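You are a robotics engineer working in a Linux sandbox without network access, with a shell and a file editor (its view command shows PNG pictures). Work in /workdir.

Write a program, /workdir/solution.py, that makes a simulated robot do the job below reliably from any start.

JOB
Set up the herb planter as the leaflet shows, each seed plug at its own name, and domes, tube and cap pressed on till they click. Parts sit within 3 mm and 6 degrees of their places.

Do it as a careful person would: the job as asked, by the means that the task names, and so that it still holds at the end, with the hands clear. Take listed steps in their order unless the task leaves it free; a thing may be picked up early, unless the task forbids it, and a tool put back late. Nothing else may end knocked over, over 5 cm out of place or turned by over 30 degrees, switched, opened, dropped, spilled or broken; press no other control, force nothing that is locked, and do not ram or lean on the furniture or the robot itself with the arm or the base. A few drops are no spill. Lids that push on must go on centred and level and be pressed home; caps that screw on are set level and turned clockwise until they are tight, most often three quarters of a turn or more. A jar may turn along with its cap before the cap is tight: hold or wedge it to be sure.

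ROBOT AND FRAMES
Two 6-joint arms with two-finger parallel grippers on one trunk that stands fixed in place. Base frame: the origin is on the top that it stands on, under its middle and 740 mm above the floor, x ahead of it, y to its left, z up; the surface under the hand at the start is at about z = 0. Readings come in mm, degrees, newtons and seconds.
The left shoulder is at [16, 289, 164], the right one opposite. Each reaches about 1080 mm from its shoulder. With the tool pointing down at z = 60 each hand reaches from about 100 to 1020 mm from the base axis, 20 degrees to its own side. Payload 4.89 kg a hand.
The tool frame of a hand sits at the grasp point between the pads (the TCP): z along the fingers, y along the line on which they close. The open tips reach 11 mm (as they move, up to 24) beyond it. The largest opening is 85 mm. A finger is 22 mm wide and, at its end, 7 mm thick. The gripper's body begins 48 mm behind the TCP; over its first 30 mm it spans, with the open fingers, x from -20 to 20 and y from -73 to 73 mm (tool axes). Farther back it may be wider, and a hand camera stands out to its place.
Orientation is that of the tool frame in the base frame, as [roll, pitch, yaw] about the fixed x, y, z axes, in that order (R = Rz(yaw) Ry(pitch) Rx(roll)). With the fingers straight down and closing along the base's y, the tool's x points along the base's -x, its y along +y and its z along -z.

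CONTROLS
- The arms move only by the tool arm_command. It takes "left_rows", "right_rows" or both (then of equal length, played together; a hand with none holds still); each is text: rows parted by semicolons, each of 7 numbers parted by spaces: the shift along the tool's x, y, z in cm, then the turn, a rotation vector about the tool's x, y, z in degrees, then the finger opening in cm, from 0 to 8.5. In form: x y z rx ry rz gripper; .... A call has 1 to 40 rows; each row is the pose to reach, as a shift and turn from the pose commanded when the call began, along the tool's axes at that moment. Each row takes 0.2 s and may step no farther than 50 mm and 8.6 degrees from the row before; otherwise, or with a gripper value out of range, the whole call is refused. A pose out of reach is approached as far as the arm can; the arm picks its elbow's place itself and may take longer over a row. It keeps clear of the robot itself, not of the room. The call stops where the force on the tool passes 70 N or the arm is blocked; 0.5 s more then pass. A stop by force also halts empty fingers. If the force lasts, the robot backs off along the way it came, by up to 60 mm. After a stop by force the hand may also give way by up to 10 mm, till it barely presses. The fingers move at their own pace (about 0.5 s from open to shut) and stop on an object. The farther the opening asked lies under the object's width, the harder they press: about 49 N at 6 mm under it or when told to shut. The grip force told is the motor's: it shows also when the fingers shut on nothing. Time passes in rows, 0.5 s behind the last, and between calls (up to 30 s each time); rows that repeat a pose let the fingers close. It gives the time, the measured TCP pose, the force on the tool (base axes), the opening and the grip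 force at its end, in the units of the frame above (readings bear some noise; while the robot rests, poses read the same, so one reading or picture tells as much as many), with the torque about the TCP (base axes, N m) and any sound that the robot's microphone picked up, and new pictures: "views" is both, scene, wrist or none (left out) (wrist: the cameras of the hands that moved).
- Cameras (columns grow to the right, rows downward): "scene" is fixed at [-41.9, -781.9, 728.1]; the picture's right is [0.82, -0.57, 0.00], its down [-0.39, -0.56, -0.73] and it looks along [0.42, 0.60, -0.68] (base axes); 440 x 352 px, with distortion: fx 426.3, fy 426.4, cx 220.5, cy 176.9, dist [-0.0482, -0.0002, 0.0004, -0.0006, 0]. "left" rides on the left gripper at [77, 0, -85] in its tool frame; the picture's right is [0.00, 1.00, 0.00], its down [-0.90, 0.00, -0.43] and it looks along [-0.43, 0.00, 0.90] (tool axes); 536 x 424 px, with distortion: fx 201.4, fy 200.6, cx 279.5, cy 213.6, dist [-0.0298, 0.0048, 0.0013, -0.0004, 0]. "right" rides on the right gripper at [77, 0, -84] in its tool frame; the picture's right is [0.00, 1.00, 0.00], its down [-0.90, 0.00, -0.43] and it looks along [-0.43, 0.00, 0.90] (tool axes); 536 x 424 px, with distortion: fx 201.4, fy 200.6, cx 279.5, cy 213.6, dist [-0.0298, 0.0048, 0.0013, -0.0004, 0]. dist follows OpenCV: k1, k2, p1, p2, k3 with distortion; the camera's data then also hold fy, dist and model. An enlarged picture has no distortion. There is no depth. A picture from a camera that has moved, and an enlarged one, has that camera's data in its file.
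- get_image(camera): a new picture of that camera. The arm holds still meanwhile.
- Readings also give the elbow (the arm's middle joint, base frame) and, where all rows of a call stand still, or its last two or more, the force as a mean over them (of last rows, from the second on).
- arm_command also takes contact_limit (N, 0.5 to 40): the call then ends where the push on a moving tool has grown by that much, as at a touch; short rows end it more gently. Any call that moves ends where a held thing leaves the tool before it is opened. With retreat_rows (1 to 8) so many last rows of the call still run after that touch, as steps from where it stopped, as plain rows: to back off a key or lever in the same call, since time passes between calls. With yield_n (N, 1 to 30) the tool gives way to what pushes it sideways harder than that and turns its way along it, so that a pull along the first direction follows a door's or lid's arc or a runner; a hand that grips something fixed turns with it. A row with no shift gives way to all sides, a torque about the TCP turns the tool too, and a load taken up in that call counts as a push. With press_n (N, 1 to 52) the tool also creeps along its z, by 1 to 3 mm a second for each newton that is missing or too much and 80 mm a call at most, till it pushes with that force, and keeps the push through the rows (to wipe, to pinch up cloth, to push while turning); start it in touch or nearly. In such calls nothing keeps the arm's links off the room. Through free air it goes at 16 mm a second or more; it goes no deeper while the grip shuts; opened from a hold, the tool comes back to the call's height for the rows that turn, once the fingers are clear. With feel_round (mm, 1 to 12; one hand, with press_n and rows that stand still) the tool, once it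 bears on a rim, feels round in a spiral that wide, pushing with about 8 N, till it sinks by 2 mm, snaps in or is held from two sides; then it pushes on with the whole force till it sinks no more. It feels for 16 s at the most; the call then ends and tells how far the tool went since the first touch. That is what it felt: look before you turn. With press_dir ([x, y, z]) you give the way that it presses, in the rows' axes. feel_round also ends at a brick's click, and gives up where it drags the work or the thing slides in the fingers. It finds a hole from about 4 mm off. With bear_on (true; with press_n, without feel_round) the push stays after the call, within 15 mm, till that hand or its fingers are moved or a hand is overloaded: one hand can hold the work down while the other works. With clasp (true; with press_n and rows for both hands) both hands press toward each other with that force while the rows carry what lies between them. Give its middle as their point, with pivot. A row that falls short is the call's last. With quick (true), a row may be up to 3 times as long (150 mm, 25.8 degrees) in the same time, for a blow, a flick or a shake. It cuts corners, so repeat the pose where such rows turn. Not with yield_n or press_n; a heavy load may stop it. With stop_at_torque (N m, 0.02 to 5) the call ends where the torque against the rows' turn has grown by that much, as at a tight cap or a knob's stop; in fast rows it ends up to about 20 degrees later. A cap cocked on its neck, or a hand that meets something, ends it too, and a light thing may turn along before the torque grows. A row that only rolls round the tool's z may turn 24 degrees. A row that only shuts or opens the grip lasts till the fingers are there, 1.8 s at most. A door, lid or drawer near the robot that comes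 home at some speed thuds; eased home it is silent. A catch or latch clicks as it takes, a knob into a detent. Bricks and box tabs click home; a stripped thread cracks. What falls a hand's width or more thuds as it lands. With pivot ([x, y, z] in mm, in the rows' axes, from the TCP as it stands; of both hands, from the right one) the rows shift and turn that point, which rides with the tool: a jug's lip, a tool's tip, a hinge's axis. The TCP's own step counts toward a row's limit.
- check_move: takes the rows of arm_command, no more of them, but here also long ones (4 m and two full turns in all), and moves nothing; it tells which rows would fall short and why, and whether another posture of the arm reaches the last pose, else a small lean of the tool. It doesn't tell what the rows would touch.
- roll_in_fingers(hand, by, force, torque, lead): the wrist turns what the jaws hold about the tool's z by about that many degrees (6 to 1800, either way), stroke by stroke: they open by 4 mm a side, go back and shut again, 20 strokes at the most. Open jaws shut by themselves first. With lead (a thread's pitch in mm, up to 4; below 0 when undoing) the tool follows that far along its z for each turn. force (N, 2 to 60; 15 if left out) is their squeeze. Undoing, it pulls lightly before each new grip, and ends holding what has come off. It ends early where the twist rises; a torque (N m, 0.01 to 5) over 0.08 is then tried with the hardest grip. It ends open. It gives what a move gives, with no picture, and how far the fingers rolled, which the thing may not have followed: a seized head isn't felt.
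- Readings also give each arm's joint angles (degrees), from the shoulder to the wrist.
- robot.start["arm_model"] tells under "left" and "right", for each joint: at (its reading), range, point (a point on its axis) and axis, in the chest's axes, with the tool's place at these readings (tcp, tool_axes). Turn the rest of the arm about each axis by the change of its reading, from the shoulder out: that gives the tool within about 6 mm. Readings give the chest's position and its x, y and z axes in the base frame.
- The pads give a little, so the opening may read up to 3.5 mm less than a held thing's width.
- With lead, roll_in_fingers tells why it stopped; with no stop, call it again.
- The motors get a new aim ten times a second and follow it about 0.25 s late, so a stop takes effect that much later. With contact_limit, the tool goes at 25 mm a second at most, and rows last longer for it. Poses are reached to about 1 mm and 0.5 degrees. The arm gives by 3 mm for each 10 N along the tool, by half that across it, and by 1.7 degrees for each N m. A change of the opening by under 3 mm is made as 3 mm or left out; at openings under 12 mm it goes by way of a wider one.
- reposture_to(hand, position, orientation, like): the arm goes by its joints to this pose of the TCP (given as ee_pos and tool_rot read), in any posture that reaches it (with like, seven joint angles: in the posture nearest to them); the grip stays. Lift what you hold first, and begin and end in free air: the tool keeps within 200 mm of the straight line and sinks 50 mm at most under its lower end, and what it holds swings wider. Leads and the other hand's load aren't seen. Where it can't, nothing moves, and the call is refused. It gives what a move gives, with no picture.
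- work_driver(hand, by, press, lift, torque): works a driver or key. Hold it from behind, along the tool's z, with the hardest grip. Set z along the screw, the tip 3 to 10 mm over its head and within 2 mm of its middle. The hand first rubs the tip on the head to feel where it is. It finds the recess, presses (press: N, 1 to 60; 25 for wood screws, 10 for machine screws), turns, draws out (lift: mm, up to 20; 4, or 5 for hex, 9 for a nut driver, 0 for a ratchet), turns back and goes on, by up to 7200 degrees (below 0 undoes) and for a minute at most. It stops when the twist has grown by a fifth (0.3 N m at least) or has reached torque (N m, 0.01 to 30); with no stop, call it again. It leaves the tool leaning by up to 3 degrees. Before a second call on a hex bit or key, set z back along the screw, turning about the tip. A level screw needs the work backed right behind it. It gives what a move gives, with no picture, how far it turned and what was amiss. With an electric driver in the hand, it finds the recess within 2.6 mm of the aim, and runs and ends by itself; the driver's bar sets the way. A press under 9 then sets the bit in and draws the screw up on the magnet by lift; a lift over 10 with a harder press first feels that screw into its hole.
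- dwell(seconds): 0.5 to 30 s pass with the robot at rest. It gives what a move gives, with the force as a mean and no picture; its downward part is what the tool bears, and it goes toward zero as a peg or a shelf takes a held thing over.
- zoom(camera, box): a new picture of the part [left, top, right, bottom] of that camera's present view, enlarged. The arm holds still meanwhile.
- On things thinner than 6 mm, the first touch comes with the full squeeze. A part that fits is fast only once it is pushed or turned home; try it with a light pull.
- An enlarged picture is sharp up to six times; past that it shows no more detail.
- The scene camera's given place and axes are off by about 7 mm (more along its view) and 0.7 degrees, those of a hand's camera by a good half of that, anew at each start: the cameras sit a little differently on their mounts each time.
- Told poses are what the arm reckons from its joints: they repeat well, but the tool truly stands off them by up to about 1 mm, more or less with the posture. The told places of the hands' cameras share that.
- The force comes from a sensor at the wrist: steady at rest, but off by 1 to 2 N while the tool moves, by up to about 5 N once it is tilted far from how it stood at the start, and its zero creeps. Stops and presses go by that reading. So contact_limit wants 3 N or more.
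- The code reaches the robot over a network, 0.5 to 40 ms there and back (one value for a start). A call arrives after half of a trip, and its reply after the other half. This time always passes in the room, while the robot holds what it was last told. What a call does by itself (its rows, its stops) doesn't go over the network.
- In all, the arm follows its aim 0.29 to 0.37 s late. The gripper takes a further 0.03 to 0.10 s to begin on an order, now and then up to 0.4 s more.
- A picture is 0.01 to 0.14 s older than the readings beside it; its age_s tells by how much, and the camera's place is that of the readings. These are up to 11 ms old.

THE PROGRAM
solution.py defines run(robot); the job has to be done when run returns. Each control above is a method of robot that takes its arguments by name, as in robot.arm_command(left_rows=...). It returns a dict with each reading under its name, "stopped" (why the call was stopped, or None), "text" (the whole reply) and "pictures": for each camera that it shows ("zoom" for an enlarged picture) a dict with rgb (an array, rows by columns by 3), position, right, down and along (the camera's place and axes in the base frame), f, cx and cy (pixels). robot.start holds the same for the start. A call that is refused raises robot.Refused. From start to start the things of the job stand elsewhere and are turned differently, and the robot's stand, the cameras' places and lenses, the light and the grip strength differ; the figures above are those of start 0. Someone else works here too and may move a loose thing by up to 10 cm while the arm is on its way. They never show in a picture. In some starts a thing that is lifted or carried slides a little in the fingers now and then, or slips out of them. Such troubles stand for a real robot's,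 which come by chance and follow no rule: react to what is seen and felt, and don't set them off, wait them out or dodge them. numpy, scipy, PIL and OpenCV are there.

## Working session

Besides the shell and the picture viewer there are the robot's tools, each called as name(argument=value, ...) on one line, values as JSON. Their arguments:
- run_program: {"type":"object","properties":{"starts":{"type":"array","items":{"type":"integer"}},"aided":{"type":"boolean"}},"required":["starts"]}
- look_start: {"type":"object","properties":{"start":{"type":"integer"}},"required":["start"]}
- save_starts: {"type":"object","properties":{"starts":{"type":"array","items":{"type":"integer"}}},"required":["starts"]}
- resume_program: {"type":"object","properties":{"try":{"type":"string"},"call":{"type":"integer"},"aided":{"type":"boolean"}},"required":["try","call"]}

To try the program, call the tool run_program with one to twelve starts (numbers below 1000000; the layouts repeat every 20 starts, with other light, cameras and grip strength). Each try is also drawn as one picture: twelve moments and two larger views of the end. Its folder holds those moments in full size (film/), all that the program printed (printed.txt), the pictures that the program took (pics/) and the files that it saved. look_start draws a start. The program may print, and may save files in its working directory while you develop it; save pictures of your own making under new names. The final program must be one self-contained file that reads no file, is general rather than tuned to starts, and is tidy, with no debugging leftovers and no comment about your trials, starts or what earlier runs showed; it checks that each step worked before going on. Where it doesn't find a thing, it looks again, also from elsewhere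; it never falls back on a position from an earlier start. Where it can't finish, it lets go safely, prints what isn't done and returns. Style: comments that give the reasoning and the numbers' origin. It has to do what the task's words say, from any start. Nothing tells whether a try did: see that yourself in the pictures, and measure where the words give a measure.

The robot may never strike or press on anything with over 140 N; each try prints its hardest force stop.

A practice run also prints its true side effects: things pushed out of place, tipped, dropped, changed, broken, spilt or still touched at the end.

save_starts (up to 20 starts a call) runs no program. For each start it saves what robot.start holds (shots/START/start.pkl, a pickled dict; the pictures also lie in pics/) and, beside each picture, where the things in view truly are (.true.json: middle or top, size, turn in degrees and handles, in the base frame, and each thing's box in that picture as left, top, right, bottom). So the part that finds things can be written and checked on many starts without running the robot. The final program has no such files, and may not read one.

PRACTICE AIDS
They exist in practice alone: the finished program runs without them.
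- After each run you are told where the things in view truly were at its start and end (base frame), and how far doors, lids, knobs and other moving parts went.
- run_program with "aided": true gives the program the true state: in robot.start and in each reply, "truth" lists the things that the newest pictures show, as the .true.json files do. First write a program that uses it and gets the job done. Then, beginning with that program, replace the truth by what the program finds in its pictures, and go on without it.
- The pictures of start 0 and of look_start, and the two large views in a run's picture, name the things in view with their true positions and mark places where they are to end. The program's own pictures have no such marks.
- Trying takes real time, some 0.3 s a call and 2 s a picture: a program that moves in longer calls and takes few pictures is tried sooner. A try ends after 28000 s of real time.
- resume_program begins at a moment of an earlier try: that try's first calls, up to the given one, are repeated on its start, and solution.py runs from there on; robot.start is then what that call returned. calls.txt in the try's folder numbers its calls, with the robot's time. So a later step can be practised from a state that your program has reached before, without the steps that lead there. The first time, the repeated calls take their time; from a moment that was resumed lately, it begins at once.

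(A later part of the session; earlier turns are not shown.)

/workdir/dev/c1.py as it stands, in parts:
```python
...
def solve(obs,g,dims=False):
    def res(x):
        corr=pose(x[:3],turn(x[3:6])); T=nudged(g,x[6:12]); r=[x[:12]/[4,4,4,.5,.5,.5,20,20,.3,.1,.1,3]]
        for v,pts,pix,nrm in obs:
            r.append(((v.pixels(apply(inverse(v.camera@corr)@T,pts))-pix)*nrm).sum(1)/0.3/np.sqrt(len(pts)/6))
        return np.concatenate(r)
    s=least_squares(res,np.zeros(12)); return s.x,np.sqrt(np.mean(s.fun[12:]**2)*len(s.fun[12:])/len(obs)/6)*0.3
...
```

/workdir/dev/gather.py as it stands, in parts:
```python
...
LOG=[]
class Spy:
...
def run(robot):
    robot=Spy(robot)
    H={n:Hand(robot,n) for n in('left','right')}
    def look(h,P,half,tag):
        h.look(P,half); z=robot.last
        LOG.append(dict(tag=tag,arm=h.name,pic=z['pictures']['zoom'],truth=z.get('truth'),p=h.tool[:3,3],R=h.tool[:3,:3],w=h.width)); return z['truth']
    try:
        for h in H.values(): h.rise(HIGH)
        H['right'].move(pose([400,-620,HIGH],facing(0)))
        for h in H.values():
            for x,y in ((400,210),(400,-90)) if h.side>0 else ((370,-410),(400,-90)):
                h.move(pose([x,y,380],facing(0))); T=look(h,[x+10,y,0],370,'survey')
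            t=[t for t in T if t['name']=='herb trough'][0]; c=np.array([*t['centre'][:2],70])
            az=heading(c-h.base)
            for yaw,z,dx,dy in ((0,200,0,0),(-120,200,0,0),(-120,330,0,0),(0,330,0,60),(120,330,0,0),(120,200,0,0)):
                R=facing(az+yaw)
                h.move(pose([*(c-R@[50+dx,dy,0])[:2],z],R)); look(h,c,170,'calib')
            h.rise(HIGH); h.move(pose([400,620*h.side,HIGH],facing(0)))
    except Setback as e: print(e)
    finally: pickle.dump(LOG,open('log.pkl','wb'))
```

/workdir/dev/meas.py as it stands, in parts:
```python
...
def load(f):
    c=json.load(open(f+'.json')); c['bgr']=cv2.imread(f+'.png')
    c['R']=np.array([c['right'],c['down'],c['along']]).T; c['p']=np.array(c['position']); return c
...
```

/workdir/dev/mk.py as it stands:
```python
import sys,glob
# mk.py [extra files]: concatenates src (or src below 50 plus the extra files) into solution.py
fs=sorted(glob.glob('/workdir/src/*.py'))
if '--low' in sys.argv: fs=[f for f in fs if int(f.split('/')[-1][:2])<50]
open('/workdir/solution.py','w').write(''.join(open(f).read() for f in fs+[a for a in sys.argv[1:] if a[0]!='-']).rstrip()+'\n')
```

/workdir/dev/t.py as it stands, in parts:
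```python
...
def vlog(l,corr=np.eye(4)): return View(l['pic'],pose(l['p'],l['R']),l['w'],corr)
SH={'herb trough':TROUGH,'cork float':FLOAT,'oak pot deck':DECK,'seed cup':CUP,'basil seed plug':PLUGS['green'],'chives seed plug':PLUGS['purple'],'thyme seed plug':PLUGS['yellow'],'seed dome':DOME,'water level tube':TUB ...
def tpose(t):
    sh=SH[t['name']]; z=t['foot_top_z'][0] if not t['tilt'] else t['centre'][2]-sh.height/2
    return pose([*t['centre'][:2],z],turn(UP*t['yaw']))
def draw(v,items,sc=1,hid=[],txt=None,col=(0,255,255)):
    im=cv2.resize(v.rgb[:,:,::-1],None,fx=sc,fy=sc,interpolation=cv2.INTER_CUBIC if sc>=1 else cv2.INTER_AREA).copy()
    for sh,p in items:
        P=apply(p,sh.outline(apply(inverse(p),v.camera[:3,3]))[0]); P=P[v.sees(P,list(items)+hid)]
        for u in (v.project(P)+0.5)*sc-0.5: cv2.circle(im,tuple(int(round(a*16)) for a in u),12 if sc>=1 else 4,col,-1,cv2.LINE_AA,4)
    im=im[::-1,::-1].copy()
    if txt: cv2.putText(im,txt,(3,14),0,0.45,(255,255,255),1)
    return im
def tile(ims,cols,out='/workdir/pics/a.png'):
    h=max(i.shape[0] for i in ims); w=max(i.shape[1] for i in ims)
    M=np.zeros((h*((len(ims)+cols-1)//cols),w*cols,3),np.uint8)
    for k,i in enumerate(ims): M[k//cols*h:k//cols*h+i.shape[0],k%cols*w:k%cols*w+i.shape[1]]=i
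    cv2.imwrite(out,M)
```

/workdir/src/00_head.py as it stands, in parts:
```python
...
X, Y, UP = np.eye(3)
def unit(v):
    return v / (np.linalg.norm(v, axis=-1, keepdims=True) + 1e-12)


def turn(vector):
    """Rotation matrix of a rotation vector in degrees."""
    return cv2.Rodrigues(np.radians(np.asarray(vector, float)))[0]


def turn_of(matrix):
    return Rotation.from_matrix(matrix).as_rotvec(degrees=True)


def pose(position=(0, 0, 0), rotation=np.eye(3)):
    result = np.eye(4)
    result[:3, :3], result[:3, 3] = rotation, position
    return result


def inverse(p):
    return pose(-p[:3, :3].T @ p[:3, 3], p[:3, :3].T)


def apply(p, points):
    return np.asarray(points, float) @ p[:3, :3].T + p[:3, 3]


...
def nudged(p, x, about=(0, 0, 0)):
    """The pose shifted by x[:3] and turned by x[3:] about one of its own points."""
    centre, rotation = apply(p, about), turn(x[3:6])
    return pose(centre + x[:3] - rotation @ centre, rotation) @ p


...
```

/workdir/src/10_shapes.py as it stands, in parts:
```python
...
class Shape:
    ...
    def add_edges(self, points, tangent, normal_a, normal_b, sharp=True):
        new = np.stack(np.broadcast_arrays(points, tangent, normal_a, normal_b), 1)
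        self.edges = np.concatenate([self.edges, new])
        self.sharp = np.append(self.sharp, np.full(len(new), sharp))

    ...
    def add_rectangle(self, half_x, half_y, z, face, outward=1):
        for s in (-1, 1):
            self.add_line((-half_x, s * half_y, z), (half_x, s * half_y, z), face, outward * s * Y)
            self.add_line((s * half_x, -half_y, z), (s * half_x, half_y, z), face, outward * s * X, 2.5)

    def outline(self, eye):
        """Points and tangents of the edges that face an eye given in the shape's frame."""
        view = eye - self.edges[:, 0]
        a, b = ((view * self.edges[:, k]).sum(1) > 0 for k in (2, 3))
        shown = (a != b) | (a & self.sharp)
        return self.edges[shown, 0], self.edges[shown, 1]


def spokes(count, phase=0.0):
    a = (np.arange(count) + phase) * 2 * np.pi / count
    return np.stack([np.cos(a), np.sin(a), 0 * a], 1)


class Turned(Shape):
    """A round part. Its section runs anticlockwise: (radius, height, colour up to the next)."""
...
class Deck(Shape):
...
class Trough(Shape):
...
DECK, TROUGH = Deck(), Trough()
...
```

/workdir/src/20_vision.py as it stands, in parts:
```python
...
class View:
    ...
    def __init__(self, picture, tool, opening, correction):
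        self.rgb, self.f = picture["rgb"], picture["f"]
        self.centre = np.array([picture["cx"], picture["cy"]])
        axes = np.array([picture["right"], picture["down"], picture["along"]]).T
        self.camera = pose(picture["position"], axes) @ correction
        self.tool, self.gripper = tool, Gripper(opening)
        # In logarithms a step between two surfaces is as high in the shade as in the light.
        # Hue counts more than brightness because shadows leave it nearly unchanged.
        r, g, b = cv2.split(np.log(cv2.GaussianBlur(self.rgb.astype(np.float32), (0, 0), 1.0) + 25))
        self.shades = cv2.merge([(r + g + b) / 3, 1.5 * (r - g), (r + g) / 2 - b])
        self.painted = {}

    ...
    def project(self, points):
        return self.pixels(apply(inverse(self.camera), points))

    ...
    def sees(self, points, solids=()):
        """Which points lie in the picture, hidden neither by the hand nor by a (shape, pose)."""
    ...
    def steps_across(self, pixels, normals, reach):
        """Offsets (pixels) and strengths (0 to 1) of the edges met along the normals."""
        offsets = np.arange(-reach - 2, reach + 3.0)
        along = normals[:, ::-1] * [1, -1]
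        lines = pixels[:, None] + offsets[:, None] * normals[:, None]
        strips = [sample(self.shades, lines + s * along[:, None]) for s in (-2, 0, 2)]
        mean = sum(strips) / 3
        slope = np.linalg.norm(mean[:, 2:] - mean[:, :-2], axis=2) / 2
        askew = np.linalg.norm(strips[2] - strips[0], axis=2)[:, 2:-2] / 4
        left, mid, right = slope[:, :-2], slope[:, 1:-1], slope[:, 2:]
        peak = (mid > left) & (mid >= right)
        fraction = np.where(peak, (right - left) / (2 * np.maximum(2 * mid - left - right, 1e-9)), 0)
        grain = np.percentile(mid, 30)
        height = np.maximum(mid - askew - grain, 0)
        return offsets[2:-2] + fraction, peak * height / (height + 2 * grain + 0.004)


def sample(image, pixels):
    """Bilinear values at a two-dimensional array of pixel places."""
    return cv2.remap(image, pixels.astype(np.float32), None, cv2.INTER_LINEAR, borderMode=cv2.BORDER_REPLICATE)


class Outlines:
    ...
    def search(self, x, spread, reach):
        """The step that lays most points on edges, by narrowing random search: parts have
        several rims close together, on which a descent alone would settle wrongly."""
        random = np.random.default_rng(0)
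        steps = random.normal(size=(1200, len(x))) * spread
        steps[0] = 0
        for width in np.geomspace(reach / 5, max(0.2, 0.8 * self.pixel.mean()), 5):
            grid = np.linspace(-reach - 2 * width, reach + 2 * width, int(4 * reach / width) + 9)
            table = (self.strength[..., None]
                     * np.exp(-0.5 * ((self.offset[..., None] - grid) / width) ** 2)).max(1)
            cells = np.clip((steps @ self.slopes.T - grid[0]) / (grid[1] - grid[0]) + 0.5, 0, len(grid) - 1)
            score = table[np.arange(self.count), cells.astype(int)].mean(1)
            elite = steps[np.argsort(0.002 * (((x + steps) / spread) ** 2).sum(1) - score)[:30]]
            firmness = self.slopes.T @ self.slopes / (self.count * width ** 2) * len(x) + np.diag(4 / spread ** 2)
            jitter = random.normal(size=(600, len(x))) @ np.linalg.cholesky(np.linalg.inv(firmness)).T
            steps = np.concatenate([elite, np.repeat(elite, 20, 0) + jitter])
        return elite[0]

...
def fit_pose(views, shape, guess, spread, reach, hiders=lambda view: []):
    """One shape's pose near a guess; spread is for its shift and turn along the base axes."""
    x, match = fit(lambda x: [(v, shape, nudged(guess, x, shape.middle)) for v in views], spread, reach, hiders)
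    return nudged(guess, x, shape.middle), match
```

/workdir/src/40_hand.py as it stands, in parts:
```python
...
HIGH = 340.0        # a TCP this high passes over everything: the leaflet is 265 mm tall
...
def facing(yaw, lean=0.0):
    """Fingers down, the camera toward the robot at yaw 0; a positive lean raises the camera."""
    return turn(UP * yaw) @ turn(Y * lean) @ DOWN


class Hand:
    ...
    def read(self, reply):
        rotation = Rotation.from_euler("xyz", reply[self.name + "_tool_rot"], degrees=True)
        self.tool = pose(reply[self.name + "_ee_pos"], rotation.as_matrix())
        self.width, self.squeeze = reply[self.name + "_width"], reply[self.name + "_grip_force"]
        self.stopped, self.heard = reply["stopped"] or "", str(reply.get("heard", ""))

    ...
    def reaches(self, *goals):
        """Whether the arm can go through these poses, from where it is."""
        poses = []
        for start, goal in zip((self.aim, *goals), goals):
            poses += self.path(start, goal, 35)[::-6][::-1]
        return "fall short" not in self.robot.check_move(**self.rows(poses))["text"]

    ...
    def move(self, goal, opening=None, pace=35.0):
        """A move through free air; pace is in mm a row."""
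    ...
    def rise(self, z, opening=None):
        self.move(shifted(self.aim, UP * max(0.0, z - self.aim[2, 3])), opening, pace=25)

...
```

View /workdir/pics/a.png

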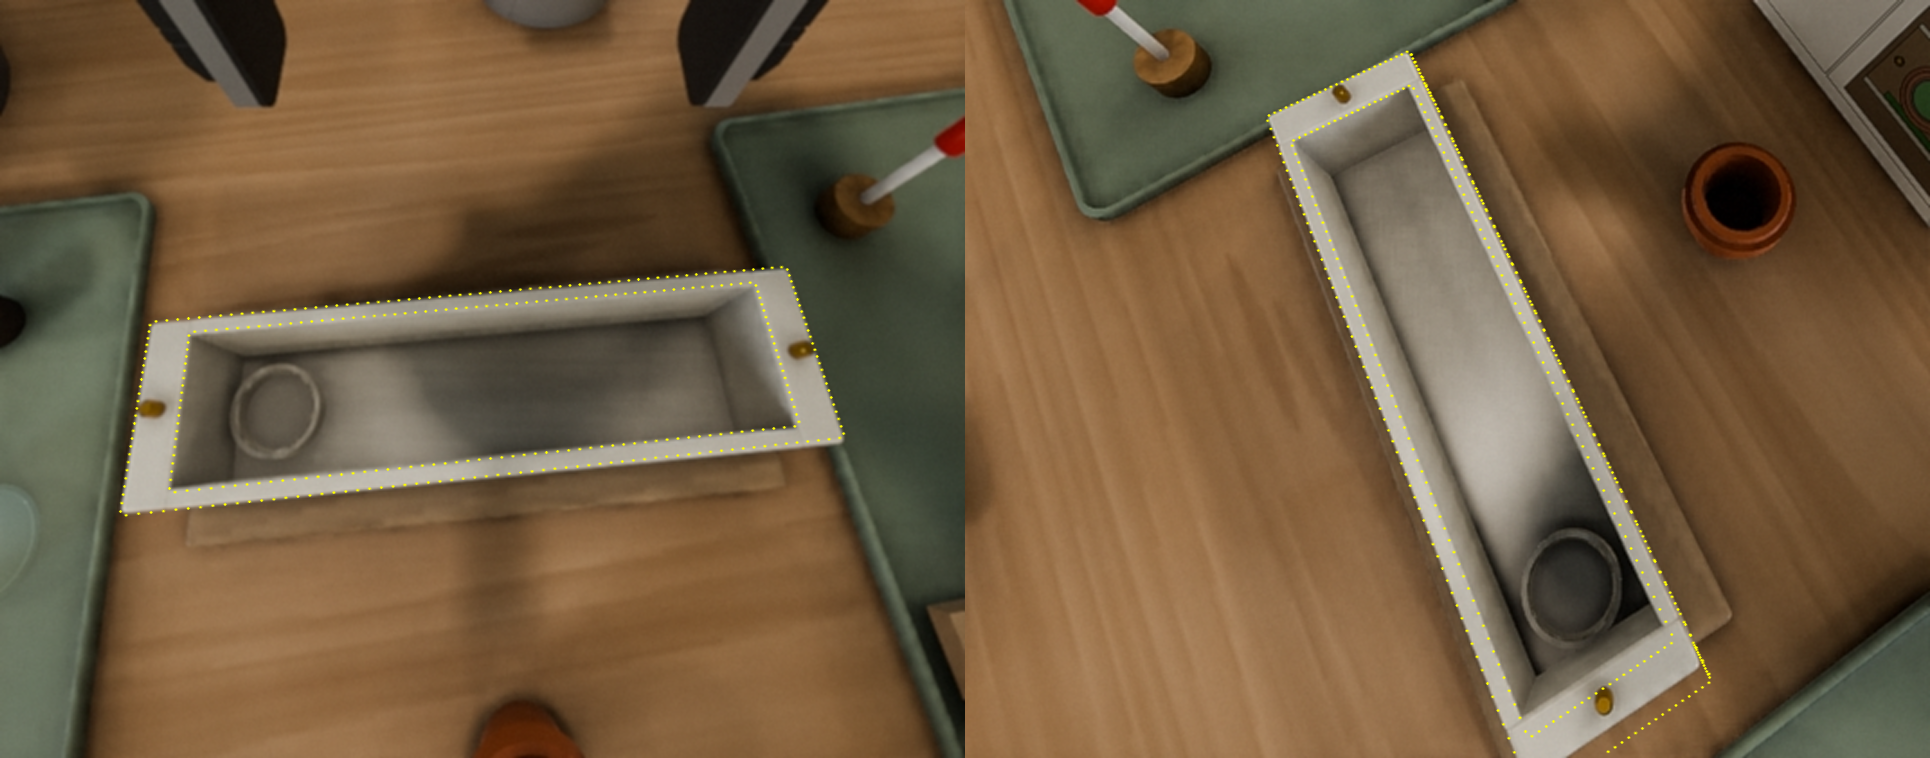

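```bash
cd /workdir && python - <<'E'
s=open('src/20_vision.py').read()
a=s.index("        # In logarithms a step"); b=s.index("        self.painted = {}")
s=s[:a]+"        self.smooth = cv2.GaussianBlur(self.rgb.astype(np.float32), (0, 0), 1.0)\n"+s[b:]
a=s.index("        strips = [sample("); b=s.index("def sample(")
s=s[:a]+'''        strips = [sample(self.smooth, lines + s * along[:, None]) for s in (-2, 0, 2)]
        mean = sum(strips) / 3
        slope, contrast = (np.linalg.norm(v[:, 2:] - v[:, :-2], axis=2) / 2 for v in (mean, shades(mean)))
        left, mid, right = slope[:, :-2], slope[:, 1:-1], slope[:, 2:]
        peak = (mid > left) & (mid >= right)
        fraction = np.where(peak, (right - left) / (2 * np.maximum(2 * mid - left - right, 1e-9)), 0)
        askew = np.linalg.norm(shades(strips[2]) - shades(strips[0]), axis=2)[:, 2:-2] / 4
        grain = np.percentile(contrast, 15)
        height = np.maximum(contrast[:, 1:-1] - askew - grain, 0)
        return offsets[2:-2] + fraction, peak * height / (height + 0.012)


def shades(rgb):
    """Brightness, redness and yellowness in logarithms, where a step between two surfaces is as
    high in the shade as in the light. Hue counts more, because shadows leave it nearly alone."""
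    return np.log(rgb + 25) @ np.array([[1 / 3, 1.5, 0.5], [1 / 3, -1.5, 0.5], [1 / 3, 0, -1]], np.float32)


'''+s[b:]
a=s.index("            firmness = "); b=s.index("            steps = np.concatenate([elite")
s=s[:a]+'''            # Long jumps, mostly along the ways in which few points move, such as a bar's length.
            firmness, ways = np.linalg.eigh((self.slopes * spread).T @ (self.slopes * spread) / self.count)
            lengths = random.standard_t(2, size=(900, len(x))) / np.sqrt(firmness * 2 * len(x) / width ** 2 + 6)
            jitter = lengths @ ways.T * spread
'''+s[b:].replace("np.repeat(elite, 20, 0)","np.repeat(elite, 30, 0)")
s=s.replace("        grain = np.percentile(contrast, 15)\n","").replace("askew - grain, 0)","askew - self.grain, 0)").replace("(height + 0.012)","(height + 2 * self.grain + 0.006)")
s=s.replace("        self.painted = {}","        self.shades = shades(self.smooth)\n        self.grain = np.percentile(np.linalg.norm(self.shades[2:] - self.shades[:-2], axis=2), 35) / 2\n        self.painted = {}")
open('src/20_vision.py','w').write(s)
g=open('dev/gather.py').read()
g=g.replace("            h.rise(HIGH); h.move(pose([400,620","""            h.rise(HIGH); done=set()
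            for t in LOG[-8]['truth']:
                if 'size' not in t or t['name'] in done or not any(w in t['name'] for w in (('float','deck','cup','tube') if h.side>0 else ('thyme','dome','cap','trough'))): continue
                done.add(t['name']); c=np.array(t['centre']); half=max(t['size'])*.8
                if 'trough' in t['name']: c=c+turn(UP*t['yaw'])@[100,0,0]; half=65
                if 'deck' in t['name']: half=150
                for yaw,lean,z in ((0,0,135),(60,-25,135),(110,0,135),(0,25,150),(-60,-25,135),(-110,0,135)):
                    if 'deck' in t['name']: z+=40
                    R=facing(yaw,lean); p=c-R@[25 if lean>=0 else -5,0,0]; p=p+R[:,2]*(z-p[2])/R[2,2]
                    if not h.reaches(pose(p,R)): print('skip',t['name'],yaw); continue
                    h.move(pose(p,R)); look(h,c,half,'part '+t['name']); LOG[-1]['t']=t
            h.rise(HIGH); h.move(pose([400,620""")
open('dev/gather2.py','w').write(g)
E
python dev/c1.py; python dev/mk.py --low dev/gather2.py
```

```text
  [1.57 0.46 7.12] [-0.36 -0.36 -0.57] 0.6
  [-0.21 -2.41  6.79] [-0.07  0.21 -0.61] 0.61
  [-0.74 -1.52  5.85] [ 0.08  0.36 -0.58] 0.62
  [ 1.64 -0.26  6.8 ] [-0.17 -0.27 -0.57] 0.6
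  [-0.57  0.74  6.82] [ 0.15 -0.74 -0.59] 0.61
  [-1.92  0.86  7.39] [ 0.29 -0.87 -0.66] 0.57
20 left [-3.31 -1.92  6.89  0.22  0.4  -0.19 -0.09 -0.26  0.03  0.   -0.05 -0.24] 0.26
20 left [-2.83 -2.04  6.87  0.19  0.32 -0.34 -0.23 -0.28  0.04  0.01 -0.07 -0.16] 0.16
20 left [-2.7  -1.69  6.61  0.24  0.18  0.12 -0.01 -0.28  0.04  0.   -0.07 -0.62] 0.19
20 left [-3.47 -1.61  6.85  0.25  0.32  0.15 -0.24 -0.2   0.04  0.01 -0.02 -0.59] 0.25
  [-0.28 -3.16 -7.14] [-0.19 -0.57 -0.43] 0.57
  [-3.14  1.65 -7.03] [ 0.09 -0.14 -0.38] 0.65
  [-3.19  1.9  -7.72] [ 0.23 -0.07 -0.38] 0.7
  [ 0.42 -3.15 -7.45] [-0.12 -0.37 -0.45] 0.64
  [ 2.63  2.68 -8.15] [ 0.23  0.08 -0.37] 0.58
  [ 1.96  1.93 -7.9 ] [ 0.11 -0.17 -0.37] 0.59
20 right [ 1.4   4.68 -5.87 -0.08  0.28 -0.2  -0.38  0.19 -0.04 -0.01 -0.01 -0.08] 0.28
20 right [ 1.39  5.07 -5.65  0.03  0.24 -0.09 -0.53  0.1  -0.04 -0.01 -0.06 -0.21] 0.2
20 right [-0.02  7.24 -4.93  0.37  0.4   0.13  0.01  0.36 -0.04  0.   -0.01 -0.34] 0.18
20 right [ 0.98  4.27 -6.22 -0.15  0.27 -0.02 -0.3   0.34 -0.04 -0.01  0.02 -0.26] 0.24
  [-1.5   4.67 -3.39] [-0.8  -0.01  0.42] 0.64
  [ 4.88 -0.3  -1.79] [0.22 0.04 0.68] 0.56
  [ 5.06 -0.26 -1.71] [0.03 0.1  0.7 ] 0.56
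  [-1.1   6.15 -3.23] [-0.05  0.21  0.6 ] 0.69
  [-3.   -2.36 -2.17] [-0.07 -0.41  0.69] 0.61
  [-2.69 -2.38 -2.32] [ 0.17 -0.23  0.68] 0.61
23 left [ 0.56  4.97 -0.28 -0.1  -0.23  0.01  0.1   0.91 -0.01 -0.03  0.07  0.54] 0.43
23 left [ 1.08  6.1   0.02  0.2  -0.62  0.72  0.07  0.75 -0.01  0.01  0.07 -0.3 ] 0.39
23 left [ 2.44  1.35 -1.68 -0.74 -0.46 -0.22  0.14  1.27 -0.02 -0.04  0.02  0.64] 0.4
23 left [-0.04  4.63  0.11 -0.13 -0.13 -0.04  0.29  1.14 -0.01 -0.01  0.    0.68] 0.15
  [ 2.51  3.13 -5.3 ] [ 0.17 -0.14  0.08] 0.65
  [ 2.28 -3.64 -5.06] [-0.11 -0.17  0.04] 0.67
  [ 1.52 -4.35 -5.32] [0.1  0.05 0.09] 0.66
  [ 2.89  3.07 -4.89] [-0.89  0.49  0.12] 0.67
  [-3.15  1.53 -5.11] [ 0.56 -0.83  0.05] 0.65
  [-3.78  0.57 -4.71] [ 0.26 -0.23  0.04] 0.63
23 right [-1.42 -1.62 -6.25  0.    0.52 -0.37  0.21 -0.03 -0.02  0.02 -0.05  0.61] 0.31
23 right [-1.59 -2.25 -6.4  -0.16  0.69 -0.75  0.04  0.02 -0.03 -0.01  0.08  1.03] 0.19
23 right [-1.83 -1.81 -6.46 -0.03  0.41  0.16  0.37 -0.22 -0.03  0.01 -0.12  0.09] 0.27
23 right [-1.09 -1.67 -6.2   0.01  0.25  0.21  0.36  0.04 -0.03  0.04 -0.15 -0.03] 0.27
```

run_program(starts=[20,40], aided=true)

```text
start 20: the program ran to its end; ended at 232 s after 184 calls; force stops 0; side effects: none; picture: runs/012_start20/film.png
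truly, at the start (base frame, mm): herb trough middle [320.0, -151.0, 40.0], turned 6.0 degrees; cork float middle [309.0, 72.0, 53.0], turned -89.0 degrees; oak pot deck middle [503.0, 155.0, 22.0], turned -89.0 degrees; seed cup middle [397.0, 238.0, 35.0], turned -89.0 degrees; basil seed plug middle [297.0, -508.0, 29.0], turned -117.0 degrees; seed cup middle [398.0, 156.0, 35.0], turned -89.0 degrees; chives seed plug middle [255.0, -341.0, 29.0], turned -33.0 degrees; seed cup middle [433.0, -32.0, 31.0], turned -25.0 degrees; thyme seed plug middle [293.0, -428.0, 29.0], turned -37.0 degrees; seed dome middle [384.0, -343.0, 22.0], turned -87.0 degrees; seed dome middle [388.0, -423.0, 22.0], turned -87.0 degrees; seed dome middle [392.0, -503.0, 22.0], turned -87.0 degrees; water level tube middle [307.0, 222.0, 32.0], turned -89.0 degrees; filler cap middle [488.0, -418.0, 13.0], turned -87.0 degrees; second herb planter tray middle [388.0, -423.0, 6.0], turned -87.0 degrees; first herb planter tray middle [403.0, 153.0, 8.0], turned -89.0 degrees
truly, at the end (base frame, mm): herb trough middle [320.0, -151.0, 40.0], turned 6.0 degrees; cork float middle [309.0, 72.0, 53.0], turned -89.0 degrees; oak pot deck middle [503.0, 155.0, 22.0], turned -89.0 degrees; seed cup middle [397.0, 238.0, 35.0], turned -89.0 degrees; basil seed plug middle [297.0, -508.0, 29.0], turned -117.0 degrees; seed cup middle [398.0, 156.0, 35.0], turned -89.0 degrees; chives seed plug middle [255.0, -341.0, 29.0], turned -33.0 degrees; seed cup middle [433.0, -32.0, 31.0], turned -25.0 degrees; thyme seed plug middle [293.0, -428.0, 29.0], turned -37.0 degrees; seed dome middle [384.0, -343.0, 22.0], turned -87.0 degrees; seed dome middle [388.0, -423.0, 22.0], turned -87.0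 degrees; seed dome middle [392.0, -503.0, 22.0], turned -87.0 degrees; water level tube middle [307.0, 222.0, 32.0], turned -89.0 degrees; filler cap middle [488.0, -418.0, 13.0], turned -87.0 degrees; blue t-shirt middle [399.0, 405.0, 39.0], its own corners (two of the hem, then the upper outer ends) [[403.0, 328.0, 7.0], [372.0, 411.0, 2.0], [499.0, 425.0, 1.0], [327.0, 349.0, 3.0]], the middle of its top edge [474.0, 466.0, 7.0], 15% lying open; second herb planter tray middle [388.0, -423.0, 6.0], turned -87.0 degrees
skip thyme seed plug 60

start 40: the program ran to its end; ended at 231 s after 184 calls; force stops 0; side effects: none; picture: runs/012_start40/film.png
truly, at the start (base frame, mm): herb trough middle [320.0, -151.0, 40.0], turned 6.0 degrees; cork float middle [309.0, 72.0, 53.0], turned -89.0 degrees; oak pot deck middle [503.0, 155.0, 22.0], turned -89.0 degrees; seed cup middle [397.0, 238.0, 35.0], turned -89.0 degrees; basil seed plug middle [297.0, -508.0, 29.0], turned -117.0 degrees; seed cup middle [398.0, 156.0, 35.0], turned -89.0 degrees; chives seed plug middle [255.0, -341.0, 29.0], turned -33.0 degrees; seed cup middle [433.0, -32.0, 31.0], turned -25.0 degrees; thyme seed plug middle [293.0, -428.0, 29.0], turned -37.0 degrees; seed dome middle [384.0, -343.0, 22.0], turned -87.0 degrees; seed dome middle [388.0, -423.0, 22.0], turned -87.0 degrees; seed dome middle [392.0, -503.0, 22.0], turned -87.0 degrees; water level tube middle [307.0, 222.0, 32.0], turned -89.0 degrees; filler cap middle [488.0, -418.0, 13.0], turned -87.0 degrees; second herb planter tray middle [388.0, -423.0, 6.0], turned -87.0 degrees; herb planter leaflet middle [685.0, -157.0, 133.0], turned -88.0 degrees
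truly, at the end (base frame, mm): herb trough middle [320.0, -151.0, 40.0], turned 6.0 degrees; cork float middle [309.0, 72.0, 53.0], turned -89.0 degrees; oak pot deck middle [503.0, 155.0, 22.0], turned -89.0 degrees; seed cup middle [397.0, 238.0, 35.0], turned -89.0 degrees; basil seed plug middle [297.0, -508.0, 29.0], turned -117.0 degrees; seed cup middle [398.0, 156.0, 35.0], turned -89.0 degrees; chives seed plug middle [255.0, -341.0, 29.0], turned -33.0 degrees; seed cup middle [433.0, -32.0, 31.0], turned -25.0 degrees; thyme seed plug middle [293.0, -428.0, 29.0], turned -37.0 degrees; seed dome middle [384.0, -343.0, 22.0], turned -87.0 degrees; seed dome middle [388.0, -423.0, 22.0], turned -87.0 degrees; seed dome middle [392.0, -503.0, 22.0], turned -87.0 degrees; water level tube middle [307.0, 222.0, 32.0], turned -89.0 degrees; filler cap middle [488.0, -418.0, 13.0], turned -87.0 degrees; blue t-shirt middle [399.0, 406.0, 39.0], its own corners (two of the hem, then the upper outer ends) [[403.0, 328.0, 7.0], [372.0, 411.0, 2.0], [498.0, 425.0, 1.0], [327.0, 349.0, 3.0]], the middle of its top edge [474.0, 466.0, 7.0], 15% lying open; second herb planter tray middle [388.0, -423.0, 6.0], turned -87.0 degrees
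skip thyme seed plug 60
```

```bash
cd /workdir && cat > dev/m1.py <<'E'
exec(open('/workdir/dev/c1.py').read().split('for s in (20,23)')[0])
def calib(L,arm):
    obs=[]
    for l in L:
        if l['arm']!=arm or l['tag'] not in('calib','survey'): continue
        tt=[t for t in l['truth'] if t['name']=='herb trough']
        if not tt: continue
        v=vlog(l); g=tpose(tt[0])
        if not v.sees(apply(g,[[0,0,70]]))[0]: continue
        q,m=fit_pose([v],TROUGH,g,[5,5,5,.5,.5,1],12)
        q,m=fit_pose([v],TROUGH,q,[1,1,1,.5,.5,.5],2)
        pts,tan=TROUGH.outline(apply(inverse(q),v.camera[:3,3])); k=v.sees(apply(q,pts),[(TROUGH,q)]); pts=pts[k]; tan=tan[k]
        pix=v.project(apply(q,pts)); nrm=unit(v.project(apply(q,pts+tan))-pix)[:,::-1]*[1,-1]
        obs.append((v,pts,pix,nrm))
    x,e=solve(obs,g); print(arm,x,e); return pose(x[:3],turn(x[3:6]))
G=[]
for s in (20,40):
    L=pickle.load(open(f'runs/012_start{s}/log.pkl','rb'))
    C={a:calib(L,a) for a in('left','right')}
    for tag in dict.fromkeys(l['tag'] for l in L if l['tag'].startswith('part')):
        ls=[l for l in L if l['tag']==tag]; vs=[vlog(l,C[l['arm']]) for l in ls]; t=ls[0]['t']; sh=SH[t['name']]; g=tpose(t)
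        q,m=fit_pose(vs,sh,g,[1,1,1,0,0,.5*(sh in(DECK,TROUGH))],3); print(s,t['name'],q[:3,3]-g[:3,3],round(m,2))
        G.append((s,t['name'],ls,C[ls[0]['arm']],q))
pickle.dump(G,open('/tmp/G.pkl','wb'))
E
python dev/m1.py; cat > dev/m2.py <<'E'
exec(open('/workdir/dev/t.py').read())
G=pickle.load(open('/tmp/G.pkl','rb')); ims=[]
for s,n,ls,c,q in G:
    if s==int(sys.argv[1]) and any(w in n for w in sys.argv[2:]):
        for k in (0,-2,-3):
            ims.append(draw(vlog(ls[k],c),[(SH[n],q)],1))
tile(ims,3)
E
python dev/m2.py 20 float cup tube
```

```text
left [-3.42 -1.77  6.9   0.26  0.34  0.06  0.06 -0.28  0.04 -0.04 -0.09 -0.5 ] 0.2701947689838112
right [ 2.04  4.72 -5.77 -0.06  0.12 -0.12 -0.39  0.19 -0.03 -0.03  0.01 -0.23] 0.3085891611388089
20 cork float [ 0.7  -0.25  1.39] 0.56
20 oak pot deck [0.45 0.03 0.94] 0.67
20 seed cup [-0.06  0.22  1.25] 0.59
20 water level tube [ 0.25 -0.07  1.05] 0.52
20 herb trough [-1.18  0.16  1.15] 0.45
20 thyme seed plug [0.78 0.46 0.83] 0.54
20 seed dome [-0.07  0.66  1.5 ] 0.48
20 filler cap [0.23 1.1  0.67] 0.64
left [-3.04  1.42 -0.46 -0.13  0.18  0.52 -0.88 -0.63 -0.01 -0.23 -0.03 -0.82] 0.4723026229086268
right [-0.07 -1.74 -2.44  0.32  0.25 -0.3  -0.24  0.11 -0.05  0.01 -0.02 -0.38] 0.397012529320944
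40 cork float [ 0.26 -0.41  1.34] 0.48
40 oak pot deck [-0.12  0.08  0.77] 0.66
40 seed cup [-0.1   0.31  0.92] 0.54
40 water level tube [-0.   -0.07  0.77] 0.47
40 herb trough [-0.72  0.61  0.96] 0.45
40 thyme seed plug [0.77 0.24 0.96] 0.56
40 seed dome [0.1  0.24 1.08] 0.45
40 filler cap [0.01 0.51 0.52] 0.6
```

View /workdir/pics/a.png

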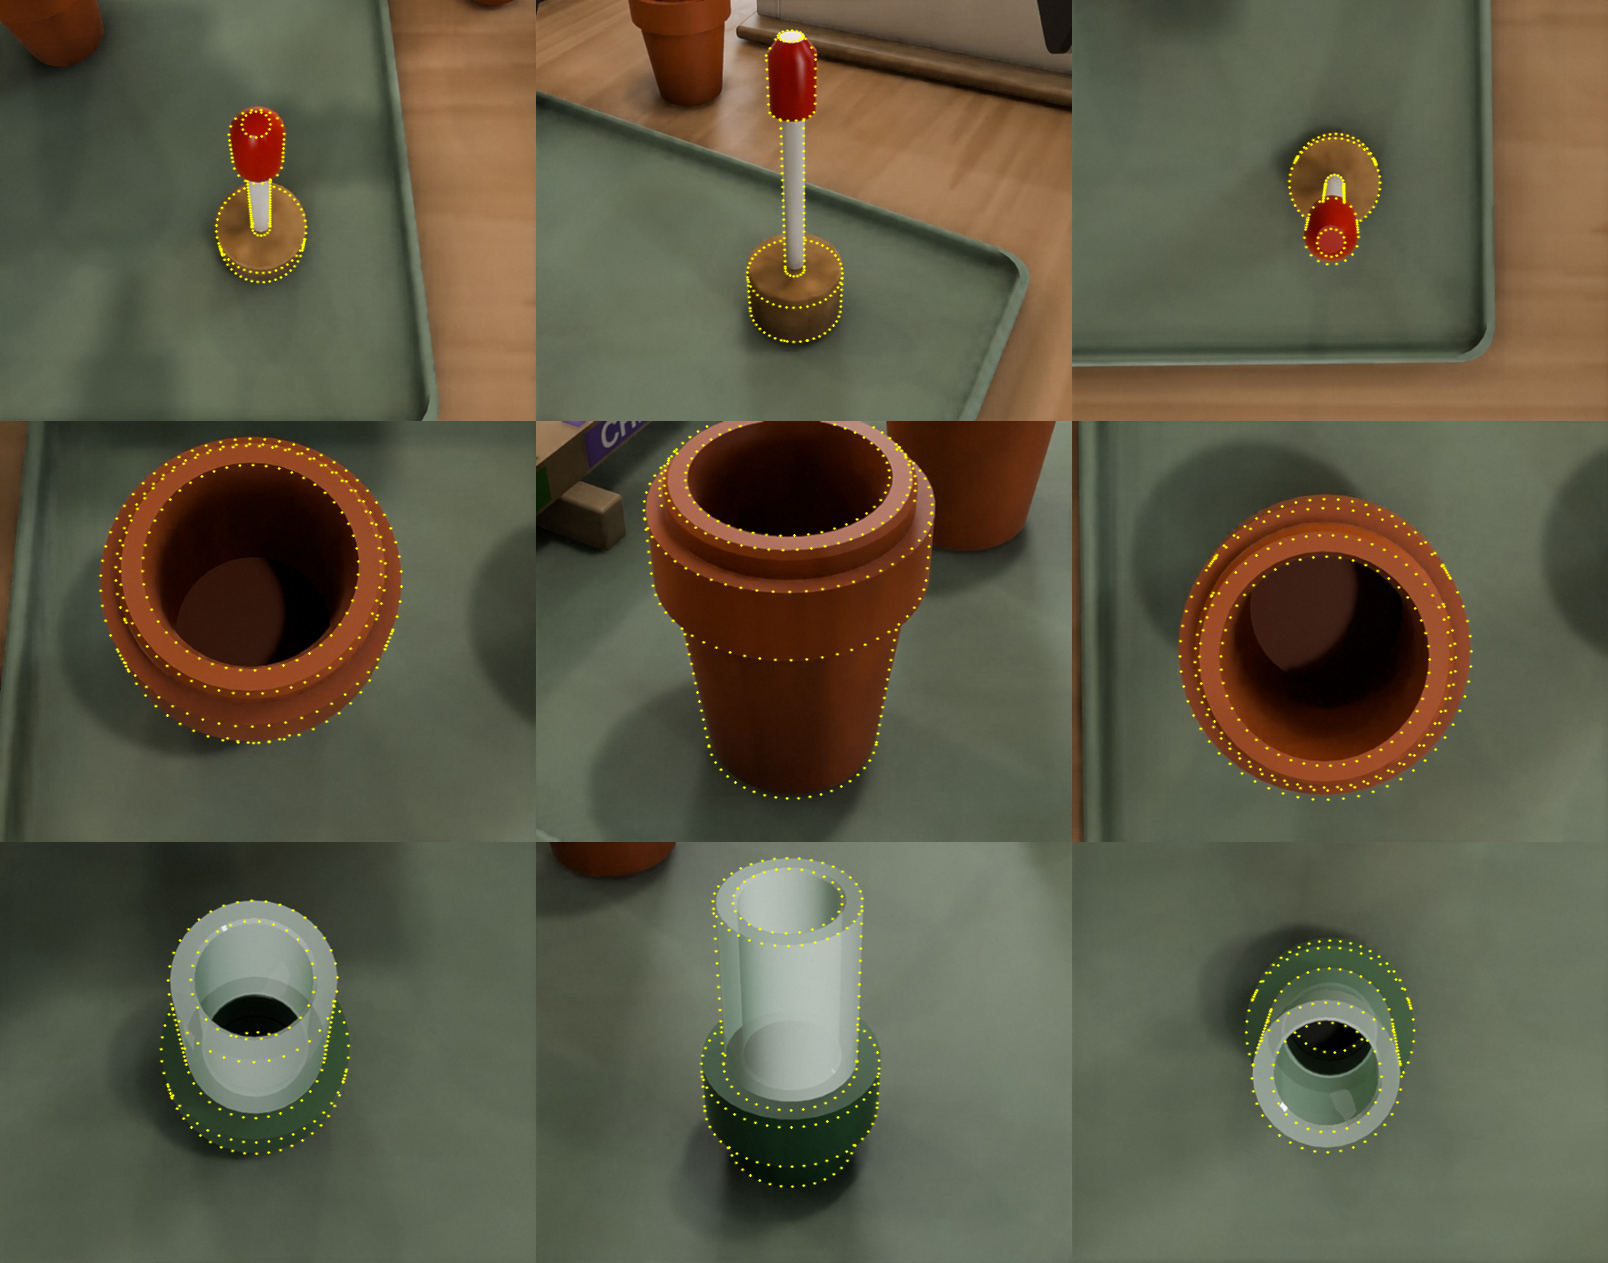

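```bash
cd /workdir && cat > dev/m3.py <<'E'
exec(open('/workdir/dev/t.py').read())
import scipy.sparse as sp
def turned(sec):
    cols=[s[2] for s in sec]; p0=np.array([s[:2] for s in sec],float).ravel()
    p0=np.where(p0>0,p0+np.random.default_rng(0).uniform(.002,.01,len(p0)),0)
    return (lambda p: Turned(*[(r,z,c) for (r,z),c in zip(p.reshape(-1,2),cols)])),p0
def trough(p):
    s=Trough(); s.edges=s.edges[:0]; s.sharp=s.sharp[:0]
    s.add_rectangle(p[0],p[1],p[2],UP); s.add_rectangle(p[3],p[4],p[2],UP,-1); s.add_rectangle(p[0],p[1],p[5],-UP)
    o=spokes(40)
    s.add_edges(p[6]*o+[p[8],0,p[9]],np.cross(UP,o),UP,-o); s.add_edges(p[7]*o+[p[8],0,p[9]],np.cross(UP,o),UP,o)
    return s
def deck(p):
    s=Deck(); s.edges=s.edges[:0]; s.sharp=s.sharp[:0]
    s.add_rectangle(p[0],p[1],p[2],UP); s.add_rectangle(p[3],p[4],p[5],-UP)
    for x,r in [(p[6],p[10]),(p[7],p[10]),(p[8],p[10]),(p[9],p[11]),(p[13],p[12]),(-p[13],p[12])]:
        o=spokes(int(np.clip(2.5*round(r),16,48)))
        for z,f in((p[2],UP),(p[5],-UP)): s.add_edges(r*o+[x,0,z],np.cross(UP,o),f,-o)
    return s
B={'herb trough':(trough,np.array([126.01,32.01,70,111.01,26.7,8,16.5,19,90,26])),
'oak pot deck':(deck,np.array([126.01,28.01,12,126.01,28.01,.01,-84,-22,40,90,20.1,12.3,3.6,118])),
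'cork float':turned([(0,0,'cork'),(13.5,0,'cork'),(15,2,'cork'),(15,20,'cork'),(3,20,'white'),(3,78,'red'),(6,78,'red'),(6,94,'red'),(3,98,'red'),(0,98,'red')]),
'seed cup':turned([(0,0,'c'),(16,0,'c'),(20,42,'c'),(23.5,42,'c'),(23.5,56,'c'),(20.4,56,'c'),(20.4,60,'c'),(19.6,61,'c'),(16.4,61,'c'),(15,22,'c'),(0,22,'c')]),
'water level tube':turned([(8.5,0,'p'),(11.2,0,'p'),(12,1.5,'p'),(12,10,'p'),(16,10,'p'),(16,22,'p'),(12,22,'g'),(12,56,'g'),(9,56,'g')]),
'thyme seed plug':turned([(0,0,'d'),(10.5,0,'d'),(13.5,4,'d'),(13.5,26,'y'),(13.5,50,'y'),(0,50,'y')]),
'seed dome':turned([(21.3,0,'g'),(23.8,0,'g'),(23.8,20,'g'),(22,26,'g'),(16.8,31.7,'g'),(9.1,35.2,'g'),(0,36.5,'g'),(0,34,'g'),(15,30,'g'),(21.3,20,'g')]),
'filler cap':turned([(12.5,0,'b'),(15.5,0,'b'),(15.5,15,'b'),(13.6,17,'b'),(0,17,'b'),(0,9,'b'),(12.5,9,'b')])}
G=pickle.load(open('/tmp/G.pkl','rb'))
V={};SD={}
def var(k,sd):
    if k not in V: V[k]=np.zeros(len(sd)); SD[k]=np.array(sd,float)
O=[]
for s,n,ls,c,q in G:
    arm=ls[0]['arm']; g=tpose(ls[0]['t'])
    if ('cam',s,arm) not in V:
        var(('cam',s,arm),[4,4,6,.5,.5,.5,.5]); V['cam',s,arm][:6]=[*c[:3,3],*turn_of(c[:3,:3])]
        for l in pickle.load(open(f'runs/012_start{s}/log.pkl','rb')):
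            if l['arm']==arm and l['tag']=='calib': O.append((s,'herb trough',l,tpose([t for t in l['truth'] if t['name']=='herb trough'][0])))
            if l['arm']==arm and l['tag']=='survey':
                for t in l['truth']:
                    if t['name'] in('herb trough','oak pot deck') and 'size' in t: O.append((s,t['name'],l,tpose(t)))
    O+=[(s,n,l,g) for l in ls]
for k,(s,n,l,g) in enumerate(O):
    var(('obj',s,n),[.5,.5,.02,.01,.01,.5]); var(('dim',n),np.where(B[n][1]!=0,1.,1e-4)); var(('v',k),[.25,.25,.25,.04,.04,.04]); l['v']=vlog(l); l['cam']=l['v'].camera; l['f']=l['v'].f
SD['dim','herb trough'][9]=5
ix={};N=0
for k in V: ix[k]=np.arange(N,N+len(V[k])); N+=len(V[k])
for it,width in enumerate([1.2,1,.8,.6,.5,.4,.3,.3,.25,.25]):
    S={}
    for n,(b,p0) in B.items():
        p=p0+V['dim',n]*(p0!=0); s0=b(p); D=[]
        for j in range(len(p)):
            e=b(p+1e-4*np.eye(len(p))[j]*(p0[j]!=0)).edges; D.append((e[:,0]-s0.edges[:,0])/1e-4 if len(e)==len(s0.edges) else 0*s0.edges[:,0])
        S[n]=s0,np.array(D)
    H=np.diag(1/np.concatenate(list(SD.values()))**2); gr=-H@np.concatenate(list(V.values())); M={}
    for k,(s,n,l,g) in enumerate(O):
        v=l['v']; keys=[('cam',s,l['arm']),('obj',s,n),('v',k)]; x=np.concatenate([V[a] for a in keys]); sh,D=S[n]
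        def setup(x):
            v.camera=l['cam']@pose(x[:3]+x[13:16],turn(x[3:6]+x[16:19])); v.f=l['f']*(1+x[6]/100); return nudged(g,x[7:13])
        p=setup(x); view=apply(inverse(p),v.camera[:3,3])-sh.edges[:,0]; a,b=((view*sh.edges[:,j]).sum(1)>0 for j in(2,3))
        m=np.flatnonzero((a!=b)|(a&sh.sharp)); m=m[v.sees(apply(p,sh.edges[m,0]),[(sh,p)])]
        if len(m)<30: continue
        P=sh.edges[m,0]; pix=v.project(apply(p,P)); nr=unit(v.project(apply(p,P+.1*sh.edges[m,1]))-pix)[:,::-1]*[1,-1]; size=apply(inverse(v.camera)@p,P)[:,2]/v.f
        off,st=v.steps_across(pix,nr,int(3/size.mean())+3); off=off*size[:,None]
        bk=st*np.exp(-.5*(off/np.maximum(width,.8*size)[:,None])**2); j=bk.argmax(1); r=off[np.arange(len(m)),j]; w=bk.max(1); M.setdefault(n,[]).append(w.mean())
        J=[((v.project(apply(p,P+.01*d[m]))-pix)*nr).sum(1)*size/.01 for d in D]
        for j in range(len(x)):
            q=setup(x+.01*np.eye(len(x))[j]); J.append(((v.project(apply(q,P))-pix)*nr).sum(1)*size/.01)
        J=np.array(J); I=np.concatenate([ix['dim',n]]+[ix[a] for a in keys]); W=J*w/np.maximum(.4,size)**2
        H[np.ix_(I,I)]+=W@J.T; gr[I]+=W@r; l['q']=setup(x)
    d=np.linalg.solve(H,gr)
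    for k in V: V[k]+=d[ix[k]]
for k in V:
    if k[0]=='cam': print(k,V[k])
    if k[0]=='dim': print(k[1],np.round(np.mean(M[k[1]]),2),(B[k[1]][1]+V[k]).round(1).tolist())
print(np.std([V[k] for k in V if k[0]=='v'],0))
ims=[]
for n in ('herb trough','thyme seed plug','seed dome'):
    ls=[l for s,m,l,g in O if m==n and s==20 and l['tag'][:4]=='part']
    ims+=[draw(ls[k]['v'],[(S[n][0],ls[k]['q'])]) for k in(0,-2,-3)]
tile(ims,3)
E
time python dev/m3.py
```

```text
('cam', 20, 'left') [-3.33 -2.97  8.36  0.17  0.37 -0.14 -0.01]
('cam', 20, 'right') [ 1.39  3.73 -4.67 -0.1   0.19 -0.02  0.18]
('cam', 40, 'left') [-3.27  0.04  0.88 -0.29  0.38  0.05  0.  ]
('cam', 40, 'right') [-0.74 -2.8  -1.22  0.25  0.35 -0.31  0.05]
herb trough 0.72 [125.8, 32.1, 68.6, 110.0, 26.0, 10.4, 16.0, 19.2, 89.8, 26.8]
oak pot deck 0.75 [125.9, 28.1, 11.9, 125.9, 28.1, 0.2, -84.0, -22.0, 39.9, 89.9, 20.1, 12.2, 3.2, 117.9]
cork float 0.79 [0.0, 0.0, 14.6, 0.0, 14.8, 1.8, 14.9, 21.6, 3.1, 23.2, 3.1, 78.0, 5.8, 78.1, 6.0, 92.6, 3.0, 98.0, 0.0, 98.0]
seed cup 0.84 [0.0, 0.0, 15.8, 0.0, 20.9, 41.9, 23.5, 41.4, 23.5, 55.5, 21.4, 56.4, 19.7, 59.8, 19.6, 60.5, 16.5, 60.5, 15.0, 22.0, 0.0, 22.0]
water level tube 0.78 [8.6, 0.0, 12.2, 0.0, 12.0, 1.5, 12.0, 10.0, 15.9, 9.9, 16.0, 21.9, 11.8, 22.0, 11.8, 55.9, 8.4, 55.3]
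thyme seed plug 0.89 [0.0, 0.0, 11.6, 0.0, 13.4, 3.8, 13.6, 25.8, 13.7, 50.1, 0.0, 50.0]
seed dome 0.74 [21.3, 0.0, 23.5, 0.0, 23.4, 19.7, 21.4, 27.9, 17.2, 31.8, 9.1, 35.2, 0.0, 36.5, 0.0, 34.0, 15.0, 30.0, 21.3, 20.0]
filler cap 0.85 [12.5, 0.0, 15.4, 0.0, 15.5, 14.9, 13.5, 17.0, 0.0, 17.0, 0.0, 9.0, 12.5, 9.0]
[0.13 0.12 0.08 0.02 0.02 0.01]
real	0m8.794s
user	0m9.262s
sys	0m0.757s
```

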